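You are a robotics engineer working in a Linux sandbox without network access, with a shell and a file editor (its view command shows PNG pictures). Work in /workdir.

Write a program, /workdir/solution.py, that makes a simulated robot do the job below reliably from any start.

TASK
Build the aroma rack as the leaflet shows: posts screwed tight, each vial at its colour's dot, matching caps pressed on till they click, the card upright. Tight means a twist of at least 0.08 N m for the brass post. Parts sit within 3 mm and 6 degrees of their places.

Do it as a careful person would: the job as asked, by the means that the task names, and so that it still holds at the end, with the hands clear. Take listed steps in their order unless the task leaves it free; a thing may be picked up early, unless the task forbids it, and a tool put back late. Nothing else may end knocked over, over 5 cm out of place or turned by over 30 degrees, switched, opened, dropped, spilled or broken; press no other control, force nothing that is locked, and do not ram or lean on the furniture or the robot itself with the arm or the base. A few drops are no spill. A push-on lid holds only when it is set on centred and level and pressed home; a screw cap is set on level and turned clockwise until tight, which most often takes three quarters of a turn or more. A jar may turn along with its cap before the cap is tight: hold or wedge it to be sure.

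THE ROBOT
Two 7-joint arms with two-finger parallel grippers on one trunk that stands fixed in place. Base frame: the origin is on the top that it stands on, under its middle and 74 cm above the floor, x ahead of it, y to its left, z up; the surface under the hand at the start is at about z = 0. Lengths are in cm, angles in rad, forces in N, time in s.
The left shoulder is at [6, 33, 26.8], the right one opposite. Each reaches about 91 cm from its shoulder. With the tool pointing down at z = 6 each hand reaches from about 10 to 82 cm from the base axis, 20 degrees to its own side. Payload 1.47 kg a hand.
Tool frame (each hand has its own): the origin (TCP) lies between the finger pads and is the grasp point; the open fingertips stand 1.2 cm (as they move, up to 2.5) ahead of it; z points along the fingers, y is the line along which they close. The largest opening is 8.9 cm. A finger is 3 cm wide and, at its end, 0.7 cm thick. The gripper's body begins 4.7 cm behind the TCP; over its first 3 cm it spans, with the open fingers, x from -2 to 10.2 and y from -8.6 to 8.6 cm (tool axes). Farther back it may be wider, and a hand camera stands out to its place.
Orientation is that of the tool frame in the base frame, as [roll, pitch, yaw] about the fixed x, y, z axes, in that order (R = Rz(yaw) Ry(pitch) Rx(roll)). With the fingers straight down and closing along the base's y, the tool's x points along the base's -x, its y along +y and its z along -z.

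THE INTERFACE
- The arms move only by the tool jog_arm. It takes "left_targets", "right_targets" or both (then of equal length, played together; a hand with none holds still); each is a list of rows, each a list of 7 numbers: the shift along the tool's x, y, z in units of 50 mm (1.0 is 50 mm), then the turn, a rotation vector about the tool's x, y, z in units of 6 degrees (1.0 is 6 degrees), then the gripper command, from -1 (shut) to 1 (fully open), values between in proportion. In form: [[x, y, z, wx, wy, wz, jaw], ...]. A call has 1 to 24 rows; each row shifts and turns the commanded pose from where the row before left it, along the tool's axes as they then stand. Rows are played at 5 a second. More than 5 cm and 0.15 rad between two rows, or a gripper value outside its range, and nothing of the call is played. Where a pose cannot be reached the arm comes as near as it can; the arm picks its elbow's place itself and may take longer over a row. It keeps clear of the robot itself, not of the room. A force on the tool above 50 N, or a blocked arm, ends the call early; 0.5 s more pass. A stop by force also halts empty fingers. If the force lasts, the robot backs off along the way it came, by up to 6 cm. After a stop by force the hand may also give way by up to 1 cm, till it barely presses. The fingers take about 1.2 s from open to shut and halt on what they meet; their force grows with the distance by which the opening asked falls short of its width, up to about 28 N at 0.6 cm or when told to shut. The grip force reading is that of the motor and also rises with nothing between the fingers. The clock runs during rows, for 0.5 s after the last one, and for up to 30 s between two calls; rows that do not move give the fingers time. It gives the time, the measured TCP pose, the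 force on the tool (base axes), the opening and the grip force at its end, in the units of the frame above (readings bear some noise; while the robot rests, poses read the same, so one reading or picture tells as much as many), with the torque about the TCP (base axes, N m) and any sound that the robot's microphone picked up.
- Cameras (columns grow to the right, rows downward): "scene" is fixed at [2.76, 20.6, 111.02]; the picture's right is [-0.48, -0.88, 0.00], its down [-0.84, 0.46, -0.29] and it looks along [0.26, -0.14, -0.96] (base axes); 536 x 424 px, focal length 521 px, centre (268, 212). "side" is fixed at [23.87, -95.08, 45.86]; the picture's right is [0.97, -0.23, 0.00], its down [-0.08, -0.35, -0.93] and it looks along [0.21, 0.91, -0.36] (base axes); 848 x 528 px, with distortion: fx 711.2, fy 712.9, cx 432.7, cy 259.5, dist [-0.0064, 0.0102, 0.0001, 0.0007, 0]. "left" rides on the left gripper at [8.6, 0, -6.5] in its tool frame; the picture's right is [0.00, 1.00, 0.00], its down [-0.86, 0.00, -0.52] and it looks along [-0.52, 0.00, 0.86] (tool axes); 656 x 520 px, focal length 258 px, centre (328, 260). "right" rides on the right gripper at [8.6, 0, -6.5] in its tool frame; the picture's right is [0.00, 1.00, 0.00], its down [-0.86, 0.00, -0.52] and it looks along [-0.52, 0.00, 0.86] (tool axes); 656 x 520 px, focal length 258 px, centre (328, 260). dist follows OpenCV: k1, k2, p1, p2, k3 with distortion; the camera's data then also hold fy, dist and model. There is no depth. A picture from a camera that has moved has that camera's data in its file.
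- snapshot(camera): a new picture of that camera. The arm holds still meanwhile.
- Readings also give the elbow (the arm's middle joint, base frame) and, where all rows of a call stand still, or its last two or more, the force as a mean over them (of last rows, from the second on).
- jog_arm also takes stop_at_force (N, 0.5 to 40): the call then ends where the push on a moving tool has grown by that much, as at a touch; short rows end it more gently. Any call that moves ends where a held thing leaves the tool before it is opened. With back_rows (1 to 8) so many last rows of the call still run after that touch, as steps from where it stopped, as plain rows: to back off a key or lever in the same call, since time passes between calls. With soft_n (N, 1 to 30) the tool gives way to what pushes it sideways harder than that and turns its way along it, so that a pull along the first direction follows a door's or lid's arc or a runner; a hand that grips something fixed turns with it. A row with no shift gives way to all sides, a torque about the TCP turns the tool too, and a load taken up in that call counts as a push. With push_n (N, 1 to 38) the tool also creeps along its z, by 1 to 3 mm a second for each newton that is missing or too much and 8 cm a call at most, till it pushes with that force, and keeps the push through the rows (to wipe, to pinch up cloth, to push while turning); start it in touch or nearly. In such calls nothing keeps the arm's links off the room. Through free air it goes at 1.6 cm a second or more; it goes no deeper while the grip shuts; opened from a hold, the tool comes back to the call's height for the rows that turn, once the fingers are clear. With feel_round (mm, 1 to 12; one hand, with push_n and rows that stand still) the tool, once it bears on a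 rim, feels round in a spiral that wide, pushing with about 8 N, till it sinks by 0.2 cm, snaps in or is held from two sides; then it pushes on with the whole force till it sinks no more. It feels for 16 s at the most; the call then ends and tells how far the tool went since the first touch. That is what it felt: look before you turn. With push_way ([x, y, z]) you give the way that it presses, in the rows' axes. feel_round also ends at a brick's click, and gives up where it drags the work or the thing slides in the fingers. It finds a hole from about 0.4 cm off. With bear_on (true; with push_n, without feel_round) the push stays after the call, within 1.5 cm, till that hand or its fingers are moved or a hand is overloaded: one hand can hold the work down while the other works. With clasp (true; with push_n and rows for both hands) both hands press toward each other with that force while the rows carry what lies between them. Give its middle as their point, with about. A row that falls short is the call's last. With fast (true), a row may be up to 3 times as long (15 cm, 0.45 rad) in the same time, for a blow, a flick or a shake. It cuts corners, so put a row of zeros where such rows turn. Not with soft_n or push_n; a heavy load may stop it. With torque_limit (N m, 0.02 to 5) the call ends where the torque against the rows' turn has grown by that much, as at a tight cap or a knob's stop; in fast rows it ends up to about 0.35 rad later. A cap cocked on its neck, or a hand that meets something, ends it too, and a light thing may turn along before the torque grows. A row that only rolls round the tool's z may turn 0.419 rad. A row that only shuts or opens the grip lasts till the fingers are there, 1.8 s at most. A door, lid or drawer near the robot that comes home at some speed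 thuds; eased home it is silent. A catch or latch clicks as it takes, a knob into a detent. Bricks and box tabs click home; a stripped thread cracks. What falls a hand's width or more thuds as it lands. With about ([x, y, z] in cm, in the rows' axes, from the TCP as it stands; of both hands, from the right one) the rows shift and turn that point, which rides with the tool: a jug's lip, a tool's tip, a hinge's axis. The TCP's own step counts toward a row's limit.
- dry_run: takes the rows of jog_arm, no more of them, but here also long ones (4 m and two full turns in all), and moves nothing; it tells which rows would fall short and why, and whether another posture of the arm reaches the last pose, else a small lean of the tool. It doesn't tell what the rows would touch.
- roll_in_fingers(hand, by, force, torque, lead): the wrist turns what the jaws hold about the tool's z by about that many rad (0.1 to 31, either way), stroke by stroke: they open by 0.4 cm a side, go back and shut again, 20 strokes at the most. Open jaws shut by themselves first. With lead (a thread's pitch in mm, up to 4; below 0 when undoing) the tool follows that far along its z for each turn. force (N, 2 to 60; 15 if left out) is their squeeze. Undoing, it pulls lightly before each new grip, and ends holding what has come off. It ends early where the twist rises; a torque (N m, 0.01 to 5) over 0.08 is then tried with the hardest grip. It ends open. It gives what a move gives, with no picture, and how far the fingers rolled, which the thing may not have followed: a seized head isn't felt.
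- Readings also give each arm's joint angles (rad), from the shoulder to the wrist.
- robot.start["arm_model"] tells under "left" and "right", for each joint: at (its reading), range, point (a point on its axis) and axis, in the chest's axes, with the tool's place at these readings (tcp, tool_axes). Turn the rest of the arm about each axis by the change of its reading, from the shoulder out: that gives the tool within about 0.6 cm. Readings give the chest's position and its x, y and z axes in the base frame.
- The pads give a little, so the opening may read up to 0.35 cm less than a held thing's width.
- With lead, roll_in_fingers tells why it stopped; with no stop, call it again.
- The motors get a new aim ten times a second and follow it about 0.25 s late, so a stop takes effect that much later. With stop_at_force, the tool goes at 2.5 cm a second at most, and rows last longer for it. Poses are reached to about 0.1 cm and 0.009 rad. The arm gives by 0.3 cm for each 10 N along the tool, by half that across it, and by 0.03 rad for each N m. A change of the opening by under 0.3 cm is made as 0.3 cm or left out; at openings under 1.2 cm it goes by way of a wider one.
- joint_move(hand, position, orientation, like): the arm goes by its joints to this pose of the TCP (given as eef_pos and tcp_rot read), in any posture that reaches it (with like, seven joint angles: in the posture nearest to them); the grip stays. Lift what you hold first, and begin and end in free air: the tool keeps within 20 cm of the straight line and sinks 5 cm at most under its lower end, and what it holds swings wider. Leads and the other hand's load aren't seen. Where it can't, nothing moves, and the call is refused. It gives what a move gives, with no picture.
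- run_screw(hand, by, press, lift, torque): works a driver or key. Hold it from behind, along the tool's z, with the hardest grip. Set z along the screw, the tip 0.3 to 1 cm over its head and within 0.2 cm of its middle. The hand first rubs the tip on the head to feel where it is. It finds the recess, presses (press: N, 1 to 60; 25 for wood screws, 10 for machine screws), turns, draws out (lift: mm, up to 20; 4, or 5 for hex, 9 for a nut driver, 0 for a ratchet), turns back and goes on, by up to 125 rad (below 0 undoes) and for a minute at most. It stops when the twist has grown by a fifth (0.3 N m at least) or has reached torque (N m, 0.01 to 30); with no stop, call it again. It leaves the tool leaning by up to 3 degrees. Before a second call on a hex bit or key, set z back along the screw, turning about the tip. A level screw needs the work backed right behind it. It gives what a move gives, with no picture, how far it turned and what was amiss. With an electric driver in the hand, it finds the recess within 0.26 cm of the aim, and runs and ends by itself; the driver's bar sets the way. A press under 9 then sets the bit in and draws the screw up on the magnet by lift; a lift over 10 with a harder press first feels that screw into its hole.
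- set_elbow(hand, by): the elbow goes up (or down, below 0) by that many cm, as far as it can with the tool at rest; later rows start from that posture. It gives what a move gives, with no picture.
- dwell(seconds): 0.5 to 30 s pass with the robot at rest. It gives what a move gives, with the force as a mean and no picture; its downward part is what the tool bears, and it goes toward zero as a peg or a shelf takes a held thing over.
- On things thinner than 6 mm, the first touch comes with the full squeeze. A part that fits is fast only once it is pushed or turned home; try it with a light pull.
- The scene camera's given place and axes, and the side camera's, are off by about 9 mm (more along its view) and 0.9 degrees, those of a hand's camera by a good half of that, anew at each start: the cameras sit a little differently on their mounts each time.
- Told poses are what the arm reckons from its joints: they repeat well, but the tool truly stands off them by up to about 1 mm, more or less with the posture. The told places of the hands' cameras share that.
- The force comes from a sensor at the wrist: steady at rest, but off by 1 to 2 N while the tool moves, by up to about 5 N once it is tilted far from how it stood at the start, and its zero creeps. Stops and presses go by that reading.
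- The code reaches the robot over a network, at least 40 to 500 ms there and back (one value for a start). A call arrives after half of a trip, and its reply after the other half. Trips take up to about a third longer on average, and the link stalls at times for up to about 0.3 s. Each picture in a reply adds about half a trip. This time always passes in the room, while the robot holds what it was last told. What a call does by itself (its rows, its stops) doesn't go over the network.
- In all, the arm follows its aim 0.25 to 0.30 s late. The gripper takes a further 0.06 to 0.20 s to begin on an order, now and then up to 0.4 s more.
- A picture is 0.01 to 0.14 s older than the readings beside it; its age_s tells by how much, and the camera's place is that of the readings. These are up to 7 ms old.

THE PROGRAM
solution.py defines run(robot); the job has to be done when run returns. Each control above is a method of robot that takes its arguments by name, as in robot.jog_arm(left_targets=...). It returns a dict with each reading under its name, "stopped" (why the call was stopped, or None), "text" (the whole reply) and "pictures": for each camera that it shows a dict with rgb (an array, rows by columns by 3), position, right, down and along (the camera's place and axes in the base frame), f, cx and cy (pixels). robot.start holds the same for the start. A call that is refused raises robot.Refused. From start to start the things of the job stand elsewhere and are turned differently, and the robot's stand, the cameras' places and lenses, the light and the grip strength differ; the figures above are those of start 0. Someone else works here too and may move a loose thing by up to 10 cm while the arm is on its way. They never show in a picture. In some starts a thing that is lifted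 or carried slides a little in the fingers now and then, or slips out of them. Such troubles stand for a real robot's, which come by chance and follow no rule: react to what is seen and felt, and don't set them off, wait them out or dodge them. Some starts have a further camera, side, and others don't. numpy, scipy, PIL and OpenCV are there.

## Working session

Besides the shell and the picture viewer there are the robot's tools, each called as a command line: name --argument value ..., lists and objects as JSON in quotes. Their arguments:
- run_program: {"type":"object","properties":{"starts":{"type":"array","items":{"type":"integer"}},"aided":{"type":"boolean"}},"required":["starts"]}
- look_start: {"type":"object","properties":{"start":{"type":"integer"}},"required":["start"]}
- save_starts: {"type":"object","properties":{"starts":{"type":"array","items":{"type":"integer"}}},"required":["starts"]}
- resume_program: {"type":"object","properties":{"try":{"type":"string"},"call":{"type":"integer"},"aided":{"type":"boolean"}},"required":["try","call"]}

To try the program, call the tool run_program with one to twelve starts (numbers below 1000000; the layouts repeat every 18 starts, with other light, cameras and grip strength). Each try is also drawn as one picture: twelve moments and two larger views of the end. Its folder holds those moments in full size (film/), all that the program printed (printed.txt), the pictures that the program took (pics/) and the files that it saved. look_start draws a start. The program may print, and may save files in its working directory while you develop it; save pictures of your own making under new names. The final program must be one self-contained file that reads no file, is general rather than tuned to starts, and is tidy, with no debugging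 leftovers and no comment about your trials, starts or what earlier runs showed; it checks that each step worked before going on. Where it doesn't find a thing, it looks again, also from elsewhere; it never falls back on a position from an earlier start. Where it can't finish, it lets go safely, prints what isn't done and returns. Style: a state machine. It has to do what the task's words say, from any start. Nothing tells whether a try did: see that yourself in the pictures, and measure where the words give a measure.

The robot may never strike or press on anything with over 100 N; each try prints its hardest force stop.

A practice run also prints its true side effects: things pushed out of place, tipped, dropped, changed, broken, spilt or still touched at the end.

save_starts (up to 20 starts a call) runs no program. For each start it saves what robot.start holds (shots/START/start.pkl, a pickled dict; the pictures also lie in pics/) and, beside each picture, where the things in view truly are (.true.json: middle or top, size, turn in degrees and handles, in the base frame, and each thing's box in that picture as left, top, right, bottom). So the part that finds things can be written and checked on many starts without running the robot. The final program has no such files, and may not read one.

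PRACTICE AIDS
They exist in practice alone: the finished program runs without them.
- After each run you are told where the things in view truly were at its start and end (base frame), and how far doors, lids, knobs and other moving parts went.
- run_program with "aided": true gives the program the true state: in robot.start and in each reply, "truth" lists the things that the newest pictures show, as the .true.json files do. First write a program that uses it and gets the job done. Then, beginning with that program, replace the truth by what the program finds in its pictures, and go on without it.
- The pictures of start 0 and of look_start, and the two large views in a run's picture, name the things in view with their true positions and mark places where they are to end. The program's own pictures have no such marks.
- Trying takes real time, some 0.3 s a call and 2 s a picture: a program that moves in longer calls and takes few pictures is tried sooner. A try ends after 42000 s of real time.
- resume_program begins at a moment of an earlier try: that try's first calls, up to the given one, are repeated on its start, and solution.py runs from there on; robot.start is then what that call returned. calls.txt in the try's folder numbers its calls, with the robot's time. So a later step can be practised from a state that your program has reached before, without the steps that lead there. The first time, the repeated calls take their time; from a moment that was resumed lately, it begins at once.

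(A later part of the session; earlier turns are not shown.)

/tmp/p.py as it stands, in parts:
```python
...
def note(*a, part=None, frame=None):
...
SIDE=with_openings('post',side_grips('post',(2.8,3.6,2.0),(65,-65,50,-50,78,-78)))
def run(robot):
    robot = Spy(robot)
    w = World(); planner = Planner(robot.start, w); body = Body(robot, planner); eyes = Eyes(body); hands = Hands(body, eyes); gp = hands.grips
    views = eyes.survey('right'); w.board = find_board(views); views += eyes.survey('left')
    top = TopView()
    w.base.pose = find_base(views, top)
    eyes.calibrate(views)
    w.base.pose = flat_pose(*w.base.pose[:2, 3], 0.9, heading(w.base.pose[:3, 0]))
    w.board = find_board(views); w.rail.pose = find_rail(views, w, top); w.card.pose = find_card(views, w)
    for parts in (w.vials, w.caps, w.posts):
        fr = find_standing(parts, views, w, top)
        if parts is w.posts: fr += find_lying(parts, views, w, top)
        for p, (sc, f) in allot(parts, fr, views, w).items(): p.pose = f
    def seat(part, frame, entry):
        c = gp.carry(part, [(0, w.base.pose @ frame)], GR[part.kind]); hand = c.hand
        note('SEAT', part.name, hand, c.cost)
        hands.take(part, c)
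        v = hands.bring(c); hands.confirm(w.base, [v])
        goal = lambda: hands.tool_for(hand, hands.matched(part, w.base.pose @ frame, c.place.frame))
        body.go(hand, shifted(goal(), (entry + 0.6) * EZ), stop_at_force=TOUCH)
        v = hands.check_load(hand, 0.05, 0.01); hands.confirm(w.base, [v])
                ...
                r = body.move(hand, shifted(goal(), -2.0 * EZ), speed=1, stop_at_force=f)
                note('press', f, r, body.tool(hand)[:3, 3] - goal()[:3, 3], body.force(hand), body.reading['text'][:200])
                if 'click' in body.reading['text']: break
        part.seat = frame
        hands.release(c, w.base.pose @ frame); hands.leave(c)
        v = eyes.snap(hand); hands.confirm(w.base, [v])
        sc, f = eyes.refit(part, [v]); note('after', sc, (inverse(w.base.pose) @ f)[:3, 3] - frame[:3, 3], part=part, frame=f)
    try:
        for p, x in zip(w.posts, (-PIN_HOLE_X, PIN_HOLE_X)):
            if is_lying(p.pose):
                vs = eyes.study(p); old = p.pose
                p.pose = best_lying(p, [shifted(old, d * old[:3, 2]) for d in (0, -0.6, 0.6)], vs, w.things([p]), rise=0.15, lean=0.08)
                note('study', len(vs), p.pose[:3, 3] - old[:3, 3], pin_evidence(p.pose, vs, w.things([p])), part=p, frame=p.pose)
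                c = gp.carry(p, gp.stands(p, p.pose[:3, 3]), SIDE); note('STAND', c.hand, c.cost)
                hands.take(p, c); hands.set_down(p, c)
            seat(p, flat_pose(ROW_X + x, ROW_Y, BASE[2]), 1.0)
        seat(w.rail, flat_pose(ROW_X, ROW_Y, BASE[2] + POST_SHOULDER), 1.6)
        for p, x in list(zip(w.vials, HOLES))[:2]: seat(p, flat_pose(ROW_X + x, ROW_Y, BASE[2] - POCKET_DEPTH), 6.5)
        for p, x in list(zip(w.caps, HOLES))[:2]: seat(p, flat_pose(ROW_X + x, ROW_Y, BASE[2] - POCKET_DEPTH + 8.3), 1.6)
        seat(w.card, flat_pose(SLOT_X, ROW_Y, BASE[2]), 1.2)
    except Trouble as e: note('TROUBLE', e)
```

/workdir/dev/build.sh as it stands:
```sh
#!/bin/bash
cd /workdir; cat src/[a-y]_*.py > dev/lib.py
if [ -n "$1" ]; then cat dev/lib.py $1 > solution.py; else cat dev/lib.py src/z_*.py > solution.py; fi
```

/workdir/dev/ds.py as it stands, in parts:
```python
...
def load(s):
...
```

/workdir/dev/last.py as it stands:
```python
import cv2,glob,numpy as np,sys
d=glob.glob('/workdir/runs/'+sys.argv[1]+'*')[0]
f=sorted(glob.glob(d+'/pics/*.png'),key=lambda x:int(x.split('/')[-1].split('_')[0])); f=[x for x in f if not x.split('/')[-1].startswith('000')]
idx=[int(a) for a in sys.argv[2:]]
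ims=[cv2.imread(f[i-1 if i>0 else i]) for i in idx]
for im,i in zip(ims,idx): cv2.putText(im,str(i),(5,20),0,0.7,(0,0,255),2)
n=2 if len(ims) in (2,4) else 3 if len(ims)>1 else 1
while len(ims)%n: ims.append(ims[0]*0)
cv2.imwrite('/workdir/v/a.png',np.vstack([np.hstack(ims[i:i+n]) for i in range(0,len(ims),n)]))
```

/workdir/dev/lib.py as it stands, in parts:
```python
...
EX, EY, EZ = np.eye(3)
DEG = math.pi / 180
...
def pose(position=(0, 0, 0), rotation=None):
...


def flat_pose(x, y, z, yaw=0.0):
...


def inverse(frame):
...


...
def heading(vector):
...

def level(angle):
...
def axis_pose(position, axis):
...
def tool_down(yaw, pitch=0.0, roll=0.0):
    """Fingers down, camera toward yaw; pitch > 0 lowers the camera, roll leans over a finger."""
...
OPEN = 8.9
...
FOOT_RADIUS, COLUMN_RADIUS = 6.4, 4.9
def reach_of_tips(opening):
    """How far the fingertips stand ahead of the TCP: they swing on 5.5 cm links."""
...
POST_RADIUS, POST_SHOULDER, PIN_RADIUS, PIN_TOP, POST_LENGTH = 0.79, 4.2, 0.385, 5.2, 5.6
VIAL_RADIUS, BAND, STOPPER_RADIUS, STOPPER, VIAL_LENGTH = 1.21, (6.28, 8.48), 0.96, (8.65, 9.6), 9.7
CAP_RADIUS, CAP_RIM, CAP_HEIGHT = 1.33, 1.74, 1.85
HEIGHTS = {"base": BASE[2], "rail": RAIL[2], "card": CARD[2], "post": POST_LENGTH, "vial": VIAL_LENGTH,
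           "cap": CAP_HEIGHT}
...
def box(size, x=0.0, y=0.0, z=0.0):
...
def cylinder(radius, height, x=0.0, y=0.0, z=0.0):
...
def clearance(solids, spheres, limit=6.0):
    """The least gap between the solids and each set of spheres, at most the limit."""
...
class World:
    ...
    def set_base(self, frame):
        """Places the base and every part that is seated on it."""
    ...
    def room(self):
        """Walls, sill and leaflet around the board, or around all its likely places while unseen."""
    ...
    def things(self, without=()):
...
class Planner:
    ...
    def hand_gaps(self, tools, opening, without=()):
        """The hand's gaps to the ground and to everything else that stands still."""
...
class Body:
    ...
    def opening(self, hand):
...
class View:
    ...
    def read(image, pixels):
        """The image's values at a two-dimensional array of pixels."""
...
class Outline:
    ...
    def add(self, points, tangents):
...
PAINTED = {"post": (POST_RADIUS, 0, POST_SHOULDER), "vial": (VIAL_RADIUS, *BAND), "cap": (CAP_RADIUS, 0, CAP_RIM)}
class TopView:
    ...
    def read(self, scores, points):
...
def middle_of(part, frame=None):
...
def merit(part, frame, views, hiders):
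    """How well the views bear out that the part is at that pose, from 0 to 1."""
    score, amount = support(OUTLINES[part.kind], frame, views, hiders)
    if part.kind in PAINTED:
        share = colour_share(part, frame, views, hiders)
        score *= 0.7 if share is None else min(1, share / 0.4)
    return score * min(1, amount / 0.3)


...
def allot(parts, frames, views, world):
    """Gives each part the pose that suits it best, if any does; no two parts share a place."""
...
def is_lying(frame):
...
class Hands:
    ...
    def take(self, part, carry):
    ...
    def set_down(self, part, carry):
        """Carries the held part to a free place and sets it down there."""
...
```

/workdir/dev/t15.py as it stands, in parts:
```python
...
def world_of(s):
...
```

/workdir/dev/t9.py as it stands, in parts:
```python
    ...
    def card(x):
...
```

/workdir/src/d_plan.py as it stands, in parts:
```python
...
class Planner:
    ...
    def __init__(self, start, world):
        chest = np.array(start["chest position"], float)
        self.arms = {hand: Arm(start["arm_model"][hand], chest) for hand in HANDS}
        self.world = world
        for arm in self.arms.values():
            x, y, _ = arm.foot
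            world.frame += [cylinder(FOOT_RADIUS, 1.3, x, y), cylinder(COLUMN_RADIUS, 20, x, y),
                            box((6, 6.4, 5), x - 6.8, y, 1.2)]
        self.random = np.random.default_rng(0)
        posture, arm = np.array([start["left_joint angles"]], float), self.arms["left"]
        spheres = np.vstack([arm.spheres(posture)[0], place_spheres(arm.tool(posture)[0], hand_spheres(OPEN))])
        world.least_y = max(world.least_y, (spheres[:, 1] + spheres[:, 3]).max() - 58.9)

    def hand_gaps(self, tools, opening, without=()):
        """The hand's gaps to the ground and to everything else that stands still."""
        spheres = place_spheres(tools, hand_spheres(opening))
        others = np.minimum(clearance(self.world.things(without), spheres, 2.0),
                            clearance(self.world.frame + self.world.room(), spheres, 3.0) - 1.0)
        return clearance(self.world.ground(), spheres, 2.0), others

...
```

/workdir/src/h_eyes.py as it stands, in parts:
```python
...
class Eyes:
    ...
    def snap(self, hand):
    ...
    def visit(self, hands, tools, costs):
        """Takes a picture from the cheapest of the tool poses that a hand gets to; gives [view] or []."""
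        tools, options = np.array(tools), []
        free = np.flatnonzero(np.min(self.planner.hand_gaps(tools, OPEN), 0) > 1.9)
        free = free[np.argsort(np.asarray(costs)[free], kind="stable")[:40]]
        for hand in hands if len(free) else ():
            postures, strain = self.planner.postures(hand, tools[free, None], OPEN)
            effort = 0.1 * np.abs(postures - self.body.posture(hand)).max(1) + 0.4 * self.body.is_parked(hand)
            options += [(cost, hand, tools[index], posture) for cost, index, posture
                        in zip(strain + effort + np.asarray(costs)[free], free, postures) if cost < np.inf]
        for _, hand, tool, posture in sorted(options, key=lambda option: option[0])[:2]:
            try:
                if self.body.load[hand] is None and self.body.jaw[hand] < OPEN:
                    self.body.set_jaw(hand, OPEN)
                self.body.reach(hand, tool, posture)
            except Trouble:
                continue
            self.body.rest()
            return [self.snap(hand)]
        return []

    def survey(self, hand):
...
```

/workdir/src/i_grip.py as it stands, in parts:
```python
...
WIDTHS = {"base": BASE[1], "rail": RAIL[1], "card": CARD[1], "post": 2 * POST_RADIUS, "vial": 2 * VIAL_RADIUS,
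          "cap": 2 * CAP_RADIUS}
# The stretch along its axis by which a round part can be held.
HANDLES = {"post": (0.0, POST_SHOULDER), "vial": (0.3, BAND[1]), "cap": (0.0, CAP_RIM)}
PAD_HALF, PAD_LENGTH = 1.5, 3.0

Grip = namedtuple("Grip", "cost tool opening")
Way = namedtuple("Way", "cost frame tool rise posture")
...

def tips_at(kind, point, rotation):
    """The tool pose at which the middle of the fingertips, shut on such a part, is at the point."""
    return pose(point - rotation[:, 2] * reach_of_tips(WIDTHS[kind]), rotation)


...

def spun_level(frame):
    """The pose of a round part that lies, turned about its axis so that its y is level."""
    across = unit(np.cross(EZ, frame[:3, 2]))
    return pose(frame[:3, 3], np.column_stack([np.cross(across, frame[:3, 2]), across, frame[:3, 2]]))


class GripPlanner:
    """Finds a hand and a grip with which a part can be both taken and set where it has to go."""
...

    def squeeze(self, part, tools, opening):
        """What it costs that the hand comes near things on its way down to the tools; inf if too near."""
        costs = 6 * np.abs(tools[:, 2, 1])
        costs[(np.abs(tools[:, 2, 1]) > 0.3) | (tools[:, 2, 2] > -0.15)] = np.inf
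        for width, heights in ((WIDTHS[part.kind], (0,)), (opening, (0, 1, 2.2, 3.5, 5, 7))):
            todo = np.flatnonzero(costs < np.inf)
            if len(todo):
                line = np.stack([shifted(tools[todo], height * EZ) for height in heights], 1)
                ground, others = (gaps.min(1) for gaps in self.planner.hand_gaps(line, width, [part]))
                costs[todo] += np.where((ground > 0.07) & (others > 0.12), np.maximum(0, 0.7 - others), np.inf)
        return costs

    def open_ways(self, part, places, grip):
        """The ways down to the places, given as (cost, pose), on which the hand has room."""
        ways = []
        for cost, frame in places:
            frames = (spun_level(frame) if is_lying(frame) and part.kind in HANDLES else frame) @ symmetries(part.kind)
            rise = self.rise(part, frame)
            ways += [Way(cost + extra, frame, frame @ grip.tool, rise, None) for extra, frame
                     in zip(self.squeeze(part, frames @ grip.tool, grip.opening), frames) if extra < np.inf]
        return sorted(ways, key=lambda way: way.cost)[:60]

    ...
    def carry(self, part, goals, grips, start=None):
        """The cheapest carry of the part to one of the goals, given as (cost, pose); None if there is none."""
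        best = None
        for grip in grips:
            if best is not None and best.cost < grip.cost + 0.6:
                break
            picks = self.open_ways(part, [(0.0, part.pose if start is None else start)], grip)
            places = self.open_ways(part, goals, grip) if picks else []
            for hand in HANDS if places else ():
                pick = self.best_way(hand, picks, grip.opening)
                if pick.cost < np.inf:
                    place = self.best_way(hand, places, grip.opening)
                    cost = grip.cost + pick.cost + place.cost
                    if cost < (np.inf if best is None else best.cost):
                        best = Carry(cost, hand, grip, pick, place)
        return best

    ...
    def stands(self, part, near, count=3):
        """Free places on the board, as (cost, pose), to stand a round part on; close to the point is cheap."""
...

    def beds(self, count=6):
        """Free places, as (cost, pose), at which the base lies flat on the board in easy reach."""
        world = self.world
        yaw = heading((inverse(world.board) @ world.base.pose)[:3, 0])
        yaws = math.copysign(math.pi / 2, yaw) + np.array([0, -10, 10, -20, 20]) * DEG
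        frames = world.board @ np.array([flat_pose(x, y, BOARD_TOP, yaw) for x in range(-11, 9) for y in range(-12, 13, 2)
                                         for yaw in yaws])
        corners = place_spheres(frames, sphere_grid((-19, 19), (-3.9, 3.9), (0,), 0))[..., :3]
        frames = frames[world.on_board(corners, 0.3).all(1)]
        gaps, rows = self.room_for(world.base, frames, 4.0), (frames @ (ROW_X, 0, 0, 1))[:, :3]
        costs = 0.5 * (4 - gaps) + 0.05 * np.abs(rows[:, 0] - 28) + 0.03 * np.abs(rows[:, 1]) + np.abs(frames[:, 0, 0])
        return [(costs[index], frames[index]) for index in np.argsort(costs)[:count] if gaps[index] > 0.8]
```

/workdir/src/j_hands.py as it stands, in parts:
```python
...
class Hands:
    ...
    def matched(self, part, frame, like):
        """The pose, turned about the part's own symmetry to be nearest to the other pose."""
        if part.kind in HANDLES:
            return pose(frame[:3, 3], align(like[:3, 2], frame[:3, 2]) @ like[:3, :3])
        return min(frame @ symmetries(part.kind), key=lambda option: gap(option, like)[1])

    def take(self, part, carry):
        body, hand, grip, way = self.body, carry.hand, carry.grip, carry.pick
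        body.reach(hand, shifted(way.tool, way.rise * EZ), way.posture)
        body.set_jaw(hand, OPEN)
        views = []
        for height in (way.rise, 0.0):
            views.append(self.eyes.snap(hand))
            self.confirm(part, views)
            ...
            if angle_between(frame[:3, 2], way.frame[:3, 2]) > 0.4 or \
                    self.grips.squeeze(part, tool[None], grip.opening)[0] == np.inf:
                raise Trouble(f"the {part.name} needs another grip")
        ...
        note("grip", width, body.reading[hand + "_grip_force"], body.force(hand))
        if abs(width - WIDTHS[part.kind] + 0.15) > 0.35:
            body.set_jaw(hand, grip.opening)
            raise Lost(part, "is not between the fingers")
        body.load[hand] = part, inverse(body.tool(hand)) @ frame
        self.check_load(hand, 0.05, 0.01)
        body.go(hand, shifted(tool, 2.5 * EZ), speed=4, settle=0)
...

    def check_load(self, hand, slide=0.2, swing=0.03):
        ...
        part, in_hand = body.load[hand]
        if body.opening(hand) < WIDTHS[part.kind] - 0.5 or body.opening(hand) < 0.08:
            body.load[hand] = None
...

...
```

```bash
cd /workdir; python - <<'E'
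s=open('src/i_grip.py').read()
i=s.index("def tips_at("); j=s.index("def spun_level(")
s=s[:i]+'''def with_plays(cost, tips, rotation, width):
    """A grip with the fingertips' middle at tips: approached wide open, and barely open for tight places."""
    tool = pose(tips - rotation[:, 2] * reach_of_tips(width), rotation)
    return [Grip(cost + extra, tool, width, min(OPEN, width + 2 * play)) for play, extra in ((0.8, 0.0), (0.3, 0.9))]


def end_grips(kind, lowest, pitches):
    """Grips from above the upper end of a round part, with the fingers reaching down to that height."""
    grips = []
    for pitch in pitches:
        rotation, lean = tool_down(0, pitch * DEG), abs(math.sin(pitch * DEG))
        tips = EZ * (lowest + PAD_HALF * lean) + EX * np.sign(rotation[0, 2]) * 1.3 * lean
        grips += with_plays(abs(pitch) / 20, tips, rotation, WIDTHS[kind])
    return grips


def side_grips(kind, heights, pitches, best_pitch):
    """Grips across a round part, centred at the heights, no deeper than they can be while it lies."""
    grips, axis = [], np.outer(np.arange(-4, 4, 0.05), EZ)
    for (rank, height), pitch, less in itertools.product(enumerate(heights), pitches, (0.0, 0.22)):
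        for rotation in (tool_down(0, pitch * DEG), tool_down(0, -pitch * DEG)):
            depth = min(1.0, WIDTHS[kind] / 2 - 0.16) - less - PAD_HALF * abs(math.cos(pitch * DEG))
            tips = EX * np.sign(rotation[0, 2]) * depth
            local = (axis - tips) @ rotation
            held = axis[(np.abs(local[:, 0]) < PAD_HALF) & (local[:, 2] < 0) & (local[:, 2] > -PAD_LENGTH)]
            cost = 0.3 * rank + abs(pitch - best_pitch) / 25 + 5 * less
            grips += with_plays(cost, tips + height * EZ - held.mean(0), rotation, WIDTHS[kind])
    return grips


def lengthwise_grips(kind):
    """Grips on both ends of a round part that lies; they serve where its sides cannot be reached."""
    grips = []
    for (shift, depth, cost), sense in itertools.product(((0, 0.6, 1.5), (1.0, 0.45, 2), (-1.0, 0.45, 2)), (1, -1)):
        rotation = np.column_stack([sense * EY, sense * EZ, EX])
        grips += with_plays(cost, np.array([depth, shift, HEIGHTS[kind] / 2]), rotation, HEIGHTS[kind])
    return grips


def flat_grips(kind, lowest, offsets, pitches):
    """Grips from above across the width of the base, the rail or the card."""
    grips = []
    for (rank, x), pitch, yaw in itertools.product(enumerate(offsets), pitches, (0, math.pi)):
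        tips = np.array([x, 0, lowest + PAD_HALF * abs(math.sin(pitch * DEG))])
        grips += with_plays(abs(pitch) / 20 + 0.3 * rank, tips, tool_down(yaw, pitch * DEG), WIDTHS[kind])
    return grips


def symmetries(kind, angles=range(0, 360, 15)):
    angles = angles if kind in PAINTED else (0, 180) if kind == "rail" else (0,)
    return np.array([flat_pose(0, 0, 0, angle * DEG) for angle in angles])


'''+s[j:]
s=s.replace('''# The stretch along its axis by which a round part can be held.
HANDLES = {"post": (0.0, POST_SHOULDER), "vial": (0.3, BAND[1]), "cap": (0.0, CAP_RIM)}
''','')
s=s.replace('"cost tool opening"','"cost tool width opening"')
s=s.replace('''    def squeeze(self, part, tools, opening):''','''    def squeeze(self, part, tools, grip):''')
s=s.replace("((WIDTHS[part.kind], (0,)), (opening, (0, 1, 2.2, 3.5, 5, 7)))","((grip.width, (0,)), (grip.opening, (0,)), (grip.opening, (0, 1, 2.2, 3.5, 5, 7)))")
s=s.replace('''        costs = 6 * np.abs(tools[:, 2, 1])
        costs[(np.abs(tools[:, 2, 1]) > 0.3) | (tools[:, 2, 2] > -0.15)] = np.inf
''','''        costs = 5 * np.abs(tools[:, 2, 1])
        costs[(np.abs(tools[:, 2, 1]) > 0.4) | (tools[:, 2, 2] > -0.15)] = np.inf
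''')
s=s.replace('''            frames = (spun_level(frame) if is_lying(frame) and part.kind in HANDLES else frame) @ symmetries(part.kind)
''','''            if part.kind in PAINTED and is_lying(frame):
                frames = spun_level(frame) @ symmetries(part.kind, np.add.outer((0, 180), (0, 7, -7, 15, -15)).ravel())
            else:
                frames = frame @ symmetries(part.kind)
''')
s=s.replace("frames @ grip.tool, grip.opening), frames)","frames @ grip.tool, grip), frames)")
s=s.replace("        for grip in grips:\n            if best","        for grip in sorted(grips, key=lambda grip: grip.cost):\n            if best")
s=s.replace('''    def beds(self''','''    def couches(self, part, near):
        """Free places, as (cost, pose), to lay a round part down on."""
        radius, half = PAINTED[part.kind][0], HEIGHTS[part.kind] / 2
        return [(cost, axis_pose(frame[:3, 3] + radius * EZ - half * level(yaw), level(yaw)))
                for cost, frame in self.stands(part, near, 2) for yaw in np.arange(0, 360, 45) * DEG]

    def beds(self''')
open('src/i_grip.py','w').write(s)
s=open('src/j_hands.py').read()
s=s.replace("in HANDLES","in PAINTED").replace("tool[None], grip.opening)","tool[None], grip)").replace("abs(width - WIDTHS[part.kind] + 0.15)","abs(width - grip.width + 0.15)")
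s=s.replace("body.opening(hand) < WIDTHS[part.kind] - 0.5 or","body.opening(hand) < self.width - 0.4 or").replace("        body.load[hand] = part, inverse(body.tool(hand)) @ frame\n","        body.load[hand], self.width = (part, inverse(body.tool(hand)) @ frame), width\n")
open('src/j_hands.py','w').write(s)
s=open('src/d_plan.py').read()
s=s.replace('''        others = np.minimum(clearance(self.world.things(without), spheres, 2.0),
                            clearance(self.world.frame + self.world.room(), spheres, 3.0) - 1.0)
''','''        others = np.minimum(clearance(self.world.things(without) + self.flanges, spheres, 2.0),
                            clearance(self.world.frame + self.world.room(), spheres, 3.0) - 0.7)
''')
s=s.replace('''        self.world = world
        for arm in self.arms.values():
            x, y, _ = arm.foot
            world.frame += [cylinder(FOOT_RADIUS, 1.3, x, y), cylinder(COLUMN_RADIUS, 20, x, y),
                            box((6, 6.4, 5), x - 6.8, y, 1.2)]
''','''        self.world, self.flanges = world, []
        for arm in self.arms.values():
            x, y, _ = arm.foot
            self.flanges.append(cylinder(FOOT_RADIUS + 0.1, 1.4, x, y))
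            world.frame += [cylinder(COLUMN_RADIUS, 20, x, y), box((6, 6.4, 5), x - 6.8, y, 1.2)]
''')
open('src/d_plan.py','w').write(s)
E
cat > dev/grips.py <<'E'
GR={'base':flat_grips('base',0.4,(1,3,-1,5),(0,15,-15,30,-30)),
 'rail':flat_grips('rail',0.16,(0,2.2,-2.2,4.4,-4.4),(0,)),
 'card':flat_grips('card',6.6,(0,),(0,15,-15,30,-30)),
 'post':end_grips('post',1.7,(0,)),
 'vial':end_grips('vial',7.0,(0,15,-15,30,-30,45,-45)),
 'cap':end_grips('cap',0.25,(0,12,-12,24,-24,36,-36))}
SIDE=side_grips('post',(3.2,2.4),(65,50,78),65)
LAY=side_grips('post',(2.2,3.3,1.0),(90,75,105,60,120,45,135),90)+lengthwise_grips('post')
E
cat > dev/t18.py <<'E'
from t15 import *
exec(open('/workdir/dev/grips.py').read())
def show(c):
    if c is None: return 'NONE'
    return f"{c.hand[0]} c{c.cost:.1f}(g{c.grip.cost:.1f} p{c.pick.cost:.1f} q{c.place.cost:.1f} w{c.grip.width:.1f})"
for s in (map(int,sys.argv[1:])):
    w,pl=world_of(s); gp=GripPlanner(pl); out=[]
    c=gp.carry(w.base,gp.beds(),GR['base']); w.set_base(c.place.frame)
    for p in w.posts:
        if is_lying(p.pose):
            t0=time.time(); c=gp.carry(p,gp.stands(p,p.pose[:3,3]),SIDE); t1=time.time(); d=gp.carry(p,gp.couches(p,p.pose[:3,3]),LAY)
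            print(s,middle_of(p),'stand',show(c),'lay',show(d),'%.1f %.1f s'%(t1-t0,time.time()-t1),flush=True)
E
dev/build.sh dev/p4.py; cd dev; export OMP_NUM_THREADS=1; (python t18.py 0 1 2 3 4 5 6 7 8 > /tmp/a.txt 2>&1 & python t18.py 9 10 11 12 13 14 15 16 17 > /tmp/b.txt 2>&1; wait); cat /tmp/a.txt /tmp/b.txt
```

```text
0 [19.07 32.62  1.76] stand NONE lay r c0.5(g0.0 p0.5 q0.0 w1.6) 0.4 0.1 s
1 [ 9.64 23.99  0.77] stand NONE lay r c0.7(g0.6 p0.1 q0.0 w1.6) 0.1 0.3 s
1 [  8.97 -21.29   0.87] stand NONE lay r c1.6(g0.6 p1.0 q0.0 w1.6) 0.1 0.8 s
2 [ 16.35 -24.07   2.1 ] stand NONE lay l c1.0(g0.3 p0.7 q0.0 w1.6) 0.2 0.3 s
2 [12.49 22.98  0.95] stand r c1.9(g0.9 p0.8 q0.2 w1.6) lay r c2.1(g1.5 p0.6 q0.0 w1.6) 1.0 0.6 s
3 [ 21.29 -19.46   1.78] stand l c1.9(g0.6 p1.2 q0.1 w1.6) lay l c2.3(g0.9 p1.4 q0.0 w1.6) 1.3 1.5 s
3 [12.8  24.8   1.17] stand r c1.6(g0.6 p0.9 q0.1 w1.6) lay r c3.0(g2.1 p0.8 q0.1 w1.6) 1.2 2.1 s
4 [ 23.17 -29.29   1.79] stand NONE lay l c1.6(g1.5 p0.1 q0.0 w5.6) 0.1 0.2 s
4 [19.68 19.32  1.75] stand r c1.2(g0.3 p0.6 q0.3 w1.6) lay r c0.4(g0.0 p0.4 q0.0 w1.6) 0.5 0.1 s
5 [ 20.48 -37.15   1.83] stand r c3.4(g0.6 p2.4 q0.4 w1.6) lay l c1.2(g0.3 p0.9 q0.0 w1.6) 3.2 0.3 s
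5 [10.83 14.18  0.96] stand r c2.1(g0.5 p0.7 q0.9 w1.6) lay r c0.0(g0.0 p0.0 q0.0 w1.6) 1.2 0.3 s
6 [ 22.62 -33.88   1.82] stand l c1.7(g0.9 p0.7 q0.2 w1.6) lay l c1.7(g0.9 p0.8 q0.0 w1.6) 1.3 0.5 s
7 [26.47  8.92  1.82] stand r c5.4(g2.5 p1.8 q1.1 w1.6) lay r c1.6(g0.9 p0.7 q0.0 w1.6) 0.4 0.2 s
7 [ 17.42 -31.05   0.93] stand l c3.5(g1.4 p1.3 q0.8 w1.6) lay l c2.1(g2.0 p0.1 q0.0 w5.6) 2.2 2.7 s
8 [17.96 28.47  1.78] stand NONE lay r c3.0(g1.5 p1.4 q0.1 w1.6) 0.1 0.8 s
8 [  9.55 -23.51   0.83] stand NONE lay r c1.7(g1.2 p0.5 q0.0 w1.6) 0.1 0.8 s
9 [ 11.97 -19.62   1.12] stand l c0.2(g0.0 p0.1 q0.1 w1.6) lay l c0.6(g0.0 p0.6 q0.0 w1.6) 0.3 0.3 s
9 [12.13 22.86  1.01] stand NONE lay r c1.3(g0.3 p1.0 q0.0 w1.6) 0.1 0.2 s
10 [ 18.06 -25.44   1.64] stand l c2.5(g0.0 p2.3 q0.3 w1.6) lay l c1.0(g0.3 p0.7 q0.0 w1.6) 1.2 0.2 s
10 [19.97 23.75  1.7 ] stand NONE lay r c1.9(g1.2 p0.7 q0.0 w1.6) 0.2 0.6 s
11 [ 27.58 -24.66   1.67] stand l c0.7(g0.3 p0.0 q0.4 w1.6) lay l c0.5(g0.0 p0.5 q0.0 w1.6) 0.5 0.1 s
11 [21.22 21.76  1.87] stand r c1.1(g0.0 p0.9 q0.2 w1.6) lay r c0.6(g0.0 p0.6 q0.0 w1.6) 0.5 0.1 s
12 [ 9.85 13.98  0.73] stand r c3.1(g1.9 p0.3 q0.9 w1.6) lay r c0.0(g0.0 p0.0 q0.0 w1.6) 1.0 0.1 s
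12 [ 19.13 -34.88   1.7 ] stand r c3.0(g1.5 p1.4 q0.1 w1.6) lay l c2.8(g2.0 p0.8 q0.0 w5.6) 0.6 0.9 s
13 [ 23.66 -24.7    1.82] stand r c0.6(g0.3 p0.1 q0.2 w1.6) lay l c0.3(g0.0 p0.3 q0.0 w1.6) 0.6 0.1 s
13 [28.51 24.2   1.82] stand NONE lay r c3.5(g1.8 p1.6 q0.1 w1.6) 0.1 0.9 s
14 [ 16.86 -23.16   1.79] stand NONE lay l c2.0(g1.2 p0.8 q0.0 w1.6) 0.1 0.3 s
14 [11.36 23.46  1.17] stand r c4.4(g1.2 p2.8 q0.4 w1.6) lay r c1.4(g0.6 p0.8 q0.0 w1.6) 1.0 0.3 s
15 [18.25 30.72  1.45] stand r c0.3(g0.0 p0.0 q0.3 w1.6) lay r c0.9(g0.6 p0.3 q0.0 w1.6) 0.3 0.3 s
15 [ 15.74 -13.46   0.87] stand l c0.3(g0.0 p0.1 q0.2 w1.6) lay l c0.0(g0.0 p0.0 q0.0 w1.6) 0.3 0.1 s
16 [21.94 32.    1.76] stand NONE lay r c1.2(g0.6 p0.6 q0.0 w1.6) 0.1 0.1 s
16 [ 27.83 -16.66   1.76] stand NONE lay l c1.7(g1.5 p0.2 q0.0 w5.6) 0.1 0.2 s
17 [12.5  24.26  1.17] stand NONE lay r c1.6(g0.6 p1.0 q0.0 w1.6) 0.1 0.4 s
17 [ 16.64 -22.52   1.83] stand l c1.6(g0.9 p0.5 q0.3 w1.6) lay l c1.5(g1.2 p0.3 q0.0 w1.6) 0.8 1.3 s
```

```bash
cd /workdir; python - <<'E'
s=open('dev/p5.py').read()
s=s[s.index('def run('):]
s=s.replace("""            if is_lying(p.pose):
""","""            while is_lying(p.pose):
""")
s=s.replace("""SIDE); note('STAND', c.hand, c.cost)""","""SIDE)
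                if c is None or c.cost > 2.5: c = gp.carry(p, gp.couches(p, p.pose[:3, 3]), LAY); note('LAY')
                note('CARRY', c.hand, c.cost)""")
open('dev/p5.py','w').write(s)
E
cat dev/note.py dev/grips.py dev/p5.py > /tmp/p.py; dev/build.sh /tmp/p.py
```

```text
(no output)
```

run_program --starts '[3]' --aided true

```text
start 3: the program ran to its end; ended at 150 s after 75 calls; force stops 0; side effects: aroma board is still touched; picture: runs/015_start3/film.png
truly, at the start (base frame, cm): aroma rack base middle [20.4, 2.2, 2.6], turned -90.0 degrees; holed rail middle [33.0, -1.2, 1.4], turned 85.0 degrees; cherry vial middle [28.2, 27.2, 5.8], turned -90.0 degrees; lemon vial middle [25.2, 34.2, 5.8], turned -90.0 degrees; mint vial middle [35.2, 27.2, 5.8], turned -90.0 degrees; violet vial middle [18.2, 34.2, 5.8], turned -90.0 degrees; pepper vial middle [32.2, 34.2, 5.8], turned -90.0 degrees; key card middle [40.2, -25.8, 5.4], turned -90.0 degrees; brass post middle [12.8, 24.7, 1.1], turned -145.0 degrees; brass post middle [21.3, -19.5, 1.7], turned 150.0 degrees; red vial cap middle [25.2, -29.8, 1.8], turned -90.0 degrees; yellow vial cap middle [26.1, -21.6, 1.8], turned -93.0 degrees; green vial cap middle [30.4, -33.8, 1.8], turned 11.0 degrees; purple vial cap middle [32.6, -26.1, 1.8], turned -67.0 degrees; black vial cap middle [18.2, -29.8, 1.8], turned -90.0 degrees; beige work board middle [30.7, 2.2, 1.6], turned -90.0 degrees
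truly, at the end (base frame, cm): aroma rack base middle [20.4, 2.2, 2.6], turned -90.0 degrees; holed rail middle [33.0, -1.2, 1.4], turned 85.0 degrees; cherry vial middle [28.2, 27.2, 5.8], turned -90.0 degrees; lemon vial middle [25.2, 34.2, 5.8], turned -90.0 degrees; mint vial middle [35.2, 27.2, 5.8], turned -90.0 degrees; violet vial middle [18.2, 34.2, 5.8], turned -90.0 degrees; pepper vial middle [32.2, 34.2, 5.8], turned -90.0 degrees; key card middle [40.2, -25.8, 5.4], turned -90.0 degrees; brass post middle [12.7, 24.7, 1.1], turned -152.0 degrees; brass post middle [21.2, -19.6, 1.7], turned -128.0 degrees; red vial cap middle [25.2, -29.8, 1.8], turned -90.0 degrees; yellow vial cap middle [26.1, -21.6, 1.8], turned -93.0 degrees; green vial cap middle [30.4, -33.8, 1.8], turned 11.0 degrees; purple vial cap middle [32.6, -26.1, 1.8], turned -67.0 degrees; black vial cap middle [18.2, -29.8, 1.8], turned -90.0 degrees; beige work board middle [30.7, 2.2, 1.6], turned -90.0 degrees
[67 127s p20] study 2 [-0.05 -0.02 -0.06] 19.80 | err [-0.02  0.02 -0.02] tilt 90 est 90.0
[67 127s p20] LAY 
[67 127s p20] CARRY left 2.98 
[73 142s p21] confirm post 1 0.83 [ 0.04  0.05 -0.09] | err [ 0.02  0.07 -0.03] tilt 90 est 88.5
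[75 150s p21] TROUBLE the left hand was stopped: stopped in row 6 (left hand): the force on the tool changed by as much as was asked; the commanded pose now lies on the row's line, as far along as the tool got
```

```bash
cd /workdir; python dev/last.py 015 19 20 21; cat > /tmp/c.py <<'E'
import cv2,sys,glob
im=cv2.imread(glob.glob('/workdir/runs/'+sys.argv[1]+'*')[0]+'/film.png'); cv2.imwrite('/workdir/v/b.png',im[600:])
E
cp /tmp/c.py dev/end.py; python dev/end.py 015
```

```text
(no output)
```

View /workdir/v/a.png

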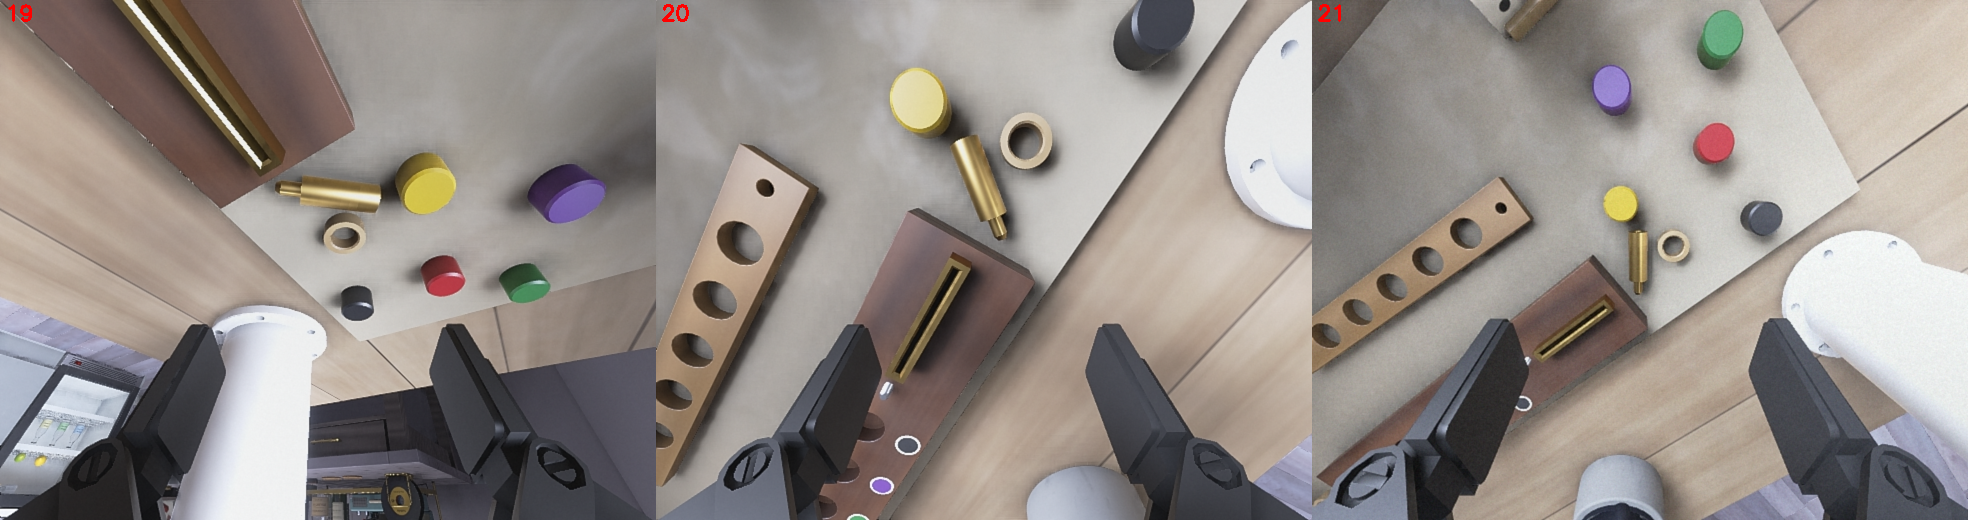

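View /workdir/v/b.png

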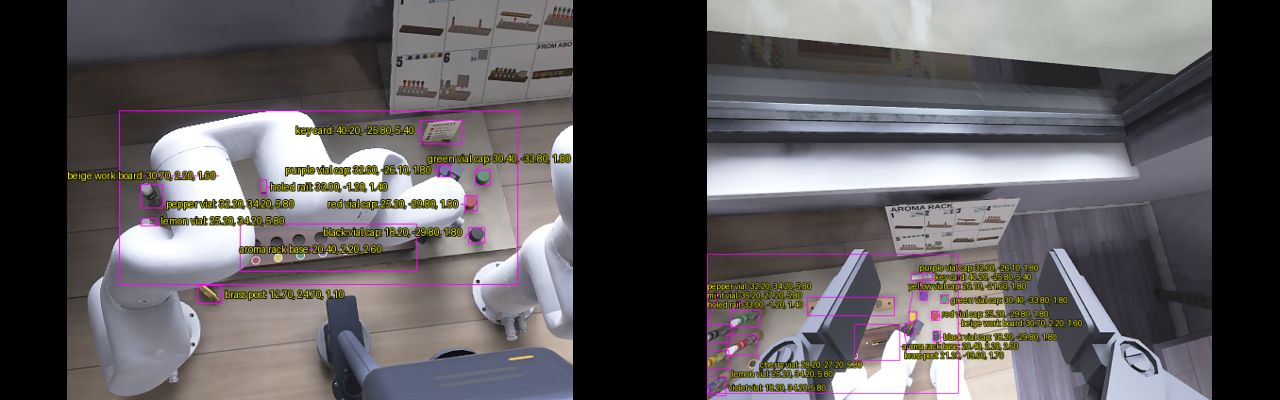

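```bash
cd /workdir; tail -8 runs/015_start3/calls.txt; cat > dev/t19.py <<'E'
from t15 import *
exec(open('/workdir/dev/grips.py').read())
w,pl=world_of(3); gp=GripPlanner(pl); p=w.posts[0]
d=gp.carry(p,gp.couches(p,p.pose[:3,3]),LAY); print(d.grip, d.pick)
print(pl.hand_gaps(d.pick.tool[None],d.grip.opening,[p]))
E
cd dev; python t19.py; cat ../runs/015_start3/pics/$(ls ../runs/015_start3/pics | tail -2 | head -1)
```

```text
68 132.3 s joint_move
69 134.8 s joint_move
70 137.4 s joint_move
71 140.0 s joint_move
72 141.9 s jog_arm
73 142.0 s snapshot
74 144.0 s jog_arm
75 149.7 s jog_arm
Grip(cost=0.9, tool=array([[ 0.  ,  0.  , -1.  ,  1.86],
       [ 0.  , -1.  ,  0.  ,  0.  ],
       [-1.  ,  0.  , -0.  ,  2.18],
       [ 0.  ,  0.  ,  0.  ,  1.  ]]), width=1.58, opening=2.18) Way(cost=np.float64(1.3714179967739508), frame=array([[  0.01,   0.62,  -0.79,  23.49],
       [ -0.01,   0.79,   0.62, -21.19],
       [  1.  ,   0.  ,   0.01,   1.75],
       [  0.  ,   0.  ,   0.  ,   1.  ]]), tool=array([[  0.79,  -0.62,  -0.01,  21.8 ],
       [ -0.62,  -0.79,   0.01, -19.86],
       [ -0.01,  -0.  ,  -1.  ,   3.63],
       [  0.  ,   0.  ,   0.  ,   1.  ]]), rise=6.0, posture=array([1.28, 0.43, 0.  , 1.87, 0.01, 0.85, 0.61]))
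(array([0.23]), array([0.14]))
{"position": [26.75, -23.74, 24.09], "right": [-0.6151, -0.7885, 0.0025], "down": [-0.7573, 0.5917, 0.2766], "along": [-0.2195, 0.1682, -0.961], "f": 258.1, "cx": 328.0, "cy": 260.0, "age_s": 0.033}
```

```bash
cd /workdir; python - <<'E'
s=open('dev/p5.py').read()
s=s.replace("for p, (sc, f) in allot(parts, fr, views, w).items(): p.pose = f","for p, (sc, f) in allot(parts, fr, views, w).items(): p.pose = f; note(p.name, sc, f[:3, 3]) if sc < 0.55 else 0")
s=s.replace("""    try:
        for p, x""","""    try:
        c = gp.carry(w.base, gp.beds(), GR['base']); hands.take(w.base, c); hands.set_down(w.base, c)
        for p, x""")
s=s.replace("    w.base.pose = flat_pose(*w.base.pose[:2, 3], 0.9, heading(w.base.pose[:3, 0]))\n","")
open('dev/p5.py','w').write(s)
s=open('src/h_eyes.py').read()
s=s.replace("""            except Trouble:
                continue""","""            except Trouble as trouble:
                note("visit", trouble)
                continue""").replace("""            return [self.snap(hand)]
        return []""","""            return [self.snap(hand)]
        note("no view", hands, tools[0, :3, 3])
        return []""")
open('src/h_eyes.py','w').write(s)
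E
cat dev/note.py dev/grips.py dev/p5.py > /tmp/p.py; dev/build.sh /tmp/p.py
```

```text
(no output)
```

run_program --starts '[15,11]' --aided true

```text
start 15: the program ran to its end; ended at 266 s after 121 calls; force stops 0; side effects: none; picture: runs/016_start15/film.png
truly, at the start (base frame, cm): aroma rack base middle [21.1, 7.5, 2.6], turned 82.0 degrees; holed rail middle [47.9, 18.7, 1.4], turned -157.0 degrees; cherry vial middle [33.2, 32.2, 5.8], turned -90.0 degrees; lemon vial middle [30.2, 39.2, 5.8], turned -90.0 degrees; mint vial middle [40.2, 32.2, 5.8], turned -90.0 degrees; violet vial middle [23.2, 39.2, 5.8], turned -90.0 degrees; pepper vial middle [37.2, 39.2, 5.8], turned -90.0 degrees; key card middle [45.2, -20.8, 5.4], turned -90.0 degrees; brass post middle [18.2, 30.7, 1.4], turned -180.0 degrees; brass post middle [15.7, -13.5, 0.8], turned -34.0 degrees; red vial cap middle [30.2, -24.8, 1.8], turned -90.0 degrees; yellow vial cap middle [34.9, -19.6, 1.8], turned 56.0 degrees; green vial cap middle [39.6, -25.2, 1.8], turned 82.0 degrees; purple vial cap middle [41.5, -16.9, 1.8], turned 104.0 degrees; black vial cap middle [24.5, -30.0, 1.8], turned -152.0 degrees; beige work board middle [35.7, 7.2, 1.6], turned -90.0 degrees
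truly, at the end (base frame, cm): aroma rack base middle [25.7, 7.2, 2.6], turned 90.0 degrees; holed rail middle [47.9, 18.7, 1.4], turned -157.0 degrees; cherry vial middle [33.2, 32.2, 5.8], turned -90.0 degrees; lemon vial middle [30.2, 39.2, 5.8], turned -90.0 degrees; mint vial middle [40.2, 32.2, 5.8], turned -90.0 degrees; violet vial middle [23.2, 39.2, 5.8], turned -90.0 degrees; pepper vial middle [37.2, 39.2, 5.8], turned -90.0 degrees; key card middle [45.2, -20.8, 5.4], turned -90.0 degrees; brass post middle [18.2, 30.7, 1.4], turned -178.0 degrees; brass post middle [15.7, -13.6, 0.8], turned -35.0 degrees; red vial cap middle [30.2, -24.8, 1.8], turned -90.0 degrees; yellow vial cap middle [34.9, -19.6, 1.8], turned 56.0 degrees; green vial cap middle [39.6, -25.2, 1.8], turned 82.0 degrees; purple vial cap middle [41.5, -16.9, 1.8], turned 104.0 degrees; black vial cap middle [24.5, -30.0, 1.8], turned -152.0 degrees; beige work board middle [35.7, 7.2, 1.6], turned -90.0 degrees
[90 208s p25] confirm base 0.81 [-0.02 -0.    0.  ] | err [ 0.01  0.08 -0.52] tilt 0 est 0.0
[93 214s p26] confirm base 0.81 [0.01 0.01 0.01] | err [ 0.01  0.09 -0.52] tilt 0 est 0.0
[95 219s p26] grip 7.81 28.40 [-0.16 -0.22  0.36] 
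[96 219s p27] in hand 0.83 [-0.04  0.06 -0.02] [0.06 0.   0.19] 7.81 | err [ 0.02  0.1  -0.51] tilt 0 est 0.0
[99 223s p28] in hand 0.82 [-0.01 -0.    0.  ] [0.04 0.   0.  ] 7.81 | err [ 0.04  0.07 -0.51] tilt 0 est 0.1
[102 227s p29] in hand 0.82 [ 0. -0. -0.] [0.01 0.01 0.01] 7.81 | err [ 0.03  0.03 -0.47] tilt 0 est 0.2
[104 233s p29] set down True [0.02 0.01 0.11] [-0.5 -0.7 -2.9] 
[107 237s p30] confirm base 0.79 [ 0.02 -0.02  0.02] | err [ 0.05  0.   -0.58] tilt 0 est 0.1
[114 248s p32] study 2 [ 0.51 -0.14 -0.5 ] 5.05 | err [ 0.27  0.02 -0.91] tilt 77 est 74.6
[114 248s p32] CARRY right 1.42 
[118 256s p33] confirm post 1 0.49 [-0.01  0.04  0.04] | err [ 0.27  0.03 -0.91] tilt 77 est 75.2
[121 265s p34] confirm post 1 0.31 [ 0.11 -0.01 -0.01] | err [ 0.37  0.03 -0.87] tilt 77 est 74.3
[121 265s p34] TROUBLE the post 1 is not at its place

start 11: the program crashed; ended at 320 s after 153 calls; force stops 0; side effects: none; picture: runs/016_start11/film.png
truly, at the start (base frame, cm): aroma rack base middle [18.9, -2.1, 2.6], turned -118.0 degrees; holed rail middle [52.7, -13.8, 1.3], turned 176.0 degrees; cherry vial middle [33.2, 22.2, 5.8], turned -90.0 degrees; lemon vial middle [30.2, 29.2, 5.8], turned -90.0 degrees; mint vial middle [40.2, 22.2, 5.8], turned -90.0 degrees; violet vial middle [23.2, 29.2, 5.8], turned -90.0 degrees; pepper vial middle [37.2, 29.2, 5.8], turned -90.0 degrees; key card middle [45.2, -30.8, 5.4], turned -90.0 degrees; brass post middle [21.2, 21.8, 1.7], turned 180.0 degrees; brass post middle [27.6, -24.7, 1.7], turned -123.0 degrees; red vial cap middle [30.2, -34.8, 1.8], turned -90.0 degrees; yellow vial cap middle [34.5, -29.9, 1.8], turned -72.0 degrees; green vial cap middle [41.8, -35.1, 1.8], turned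 153.0 degrees; purple vial cap middle [40.0, -26.7, 1.8], turned 163.0 degrees; black vial cap middle [25.6, -36.0, 1.8], turned -130.0 degrees; beige work board middle [35.7, -2.8, 1.6], turned -90.0 degrees
truly, at the end (base frame, cm): aroma rack base middle [28.6, -0.7, 2.6], turned -90.0 degrees; holed rail middle [52.7, -13.8, 1.3], turned 176.0 degrees; cherry vial middle [33.2, 22.2, 5.8], turned -90.0 degrees; lemon vial middle [30.2, 29.2, 5.8], turned -90.0 degrees; mint vial middle [40.2, 22.2, 5.8], turned -90.0 degrees; violet vial middle [23.2, 29.2, 5.8], turned -90.0 degrees; pepper vial middle [37.2, 29.2, 5.8], turned -90.0 degrees; key card middle [45.2, -30.8, 5.4], turned -90.0 degrees; brass post middle [21.2, 21.9, 1.7], turned 93.0 degrees; brass post middle [29.0, 15.9, 6.1], turned -48.0 degrees; red vial cap middle [30.2, -34.8, 1.8], turned -90.0 degrees; yellow vial cap middle [34.5, -29.9, 1.8], turned -72.0 degrees; green vial cap middle [41.8, -35.1, 1.8], turned 153.0 degrees; purple vial cap middle [40.0, -26.7, 1.8], turned 163.0 degrees; black vial cap middle [25.6, -36.0, 1.8], turned -130.0 degrees; beige work board middle [35.7, -2.8, 1.6], turned -90.0 degrees
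est 0.7
[148 311s p45] t: 311.4
left_eef_pos: [29.01, 16.0, 7.61]
left_tcp_rot: [-3.136, 0.005, 2.394]
left_contact_force: [-0.1, 0.6, 0.7]
left_mean force: [0.04, 0.62, 0.75]
left_ft_torque: [-0.08, -0.03, 0.0]
left_gripper_width: 2.48
left_grip_force: 0.1
left_joint angles: [1.183, -0.401, -0.63, 2.871, -0.391, 0.634, -2.976]
left_elbow: [5.99, 41.21, 55.39]
right_eef_pos: [49.16, -27.8, 74.39]
right_tcp_rot: [2.869, -0.749, 0.087]
right_contact_force: [0.0, 0.2, 0.6]
right_mean force: [0.09, 0.26, 0.56]
right_ft_torque: [-0.04, 0.02, -0.04]
right_gripper_width: 3.2
right_grip_force: 0.0
right_joint angles: [1.618, 0.183, -1.676, 0.702, -0.04, 1.7, 0.012]
right_elbow: [11.01, -28.02, 55.69]
chest position: [-0.0, -0.0, 26.8]
chest axes: [[1.0, 0.0, 0.0], [0.0, 1.0, 0.0], [0.0, 0.0, 1.0]]
fingers rolled: 12.008
strokes: 5 
[148 311s p45] [ 0.02 -0.01  0.46] 
[151 315s p46] confirm base 0.84 [0.07 0.08 0.  ] | err [ 0.13  0.03 -0.59] tilt 0 est 0.0
[151 315s p46] after 0.86 [0.03 0.07 0.  ] | err [ 0.13  0.   -0.2 ] tilt 0 est 0.1
[152 318s p46] visit the left arm has no free way 
[153 320s p46] visit the left arm has no free way 
[153 320s p46] no view ['left', 'right'] [13.31 21.77  6.49] 
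[153 320s p46] visit the left arm has no free way 
[153 320s p46] visit the left arm has no free way 
[153 320s p46] no view ['left', 'right'] [13.31 21.77  6.49] 
Traceback (most recent call last):
  File "solution.py", line 1737, in run
    p.pose = best_lying(p, [shifted(old, d * old[:3, 2]) for d in (0, -0.6, 0.6)], vs, w.things([p]), rise=0.15, lean=0.08)
             ~~~~~~~~~~^^^^^^^^^^^^^^^^^^^^^^^^^^^^^^^^^^^^^^^^^^^^^^^^^^^^^^^^^^^^^^^^^^^^^^^^^^^^^^^^^^^^^^^^^^^^^^^^^^^^
  File "solution.py", line 1206, in best_lying
    frame = max([fitted(start, NEAR[1:6]) for start in starts], key=evidence)
                 ~~~~~~^^^^^^^^^^^^^^^^^^
  File "solution.py", line 1199, in fitted
    return fit_lying(outline, frame, middle_of(part, frame), views, reaches, hiders, **doubts)
  File "solution.py", line 1033, in fit_lying
    return fit(outline, frame, views, np.array([0.6, 0.6, rise, 1e-3, lean, 0.25]), reaches, pivot, hiders)
  File "solution.py", line 887, in fit
    mounts = views[0].mounts
             ~~~~~^^^
IndexError: list index out of range
```

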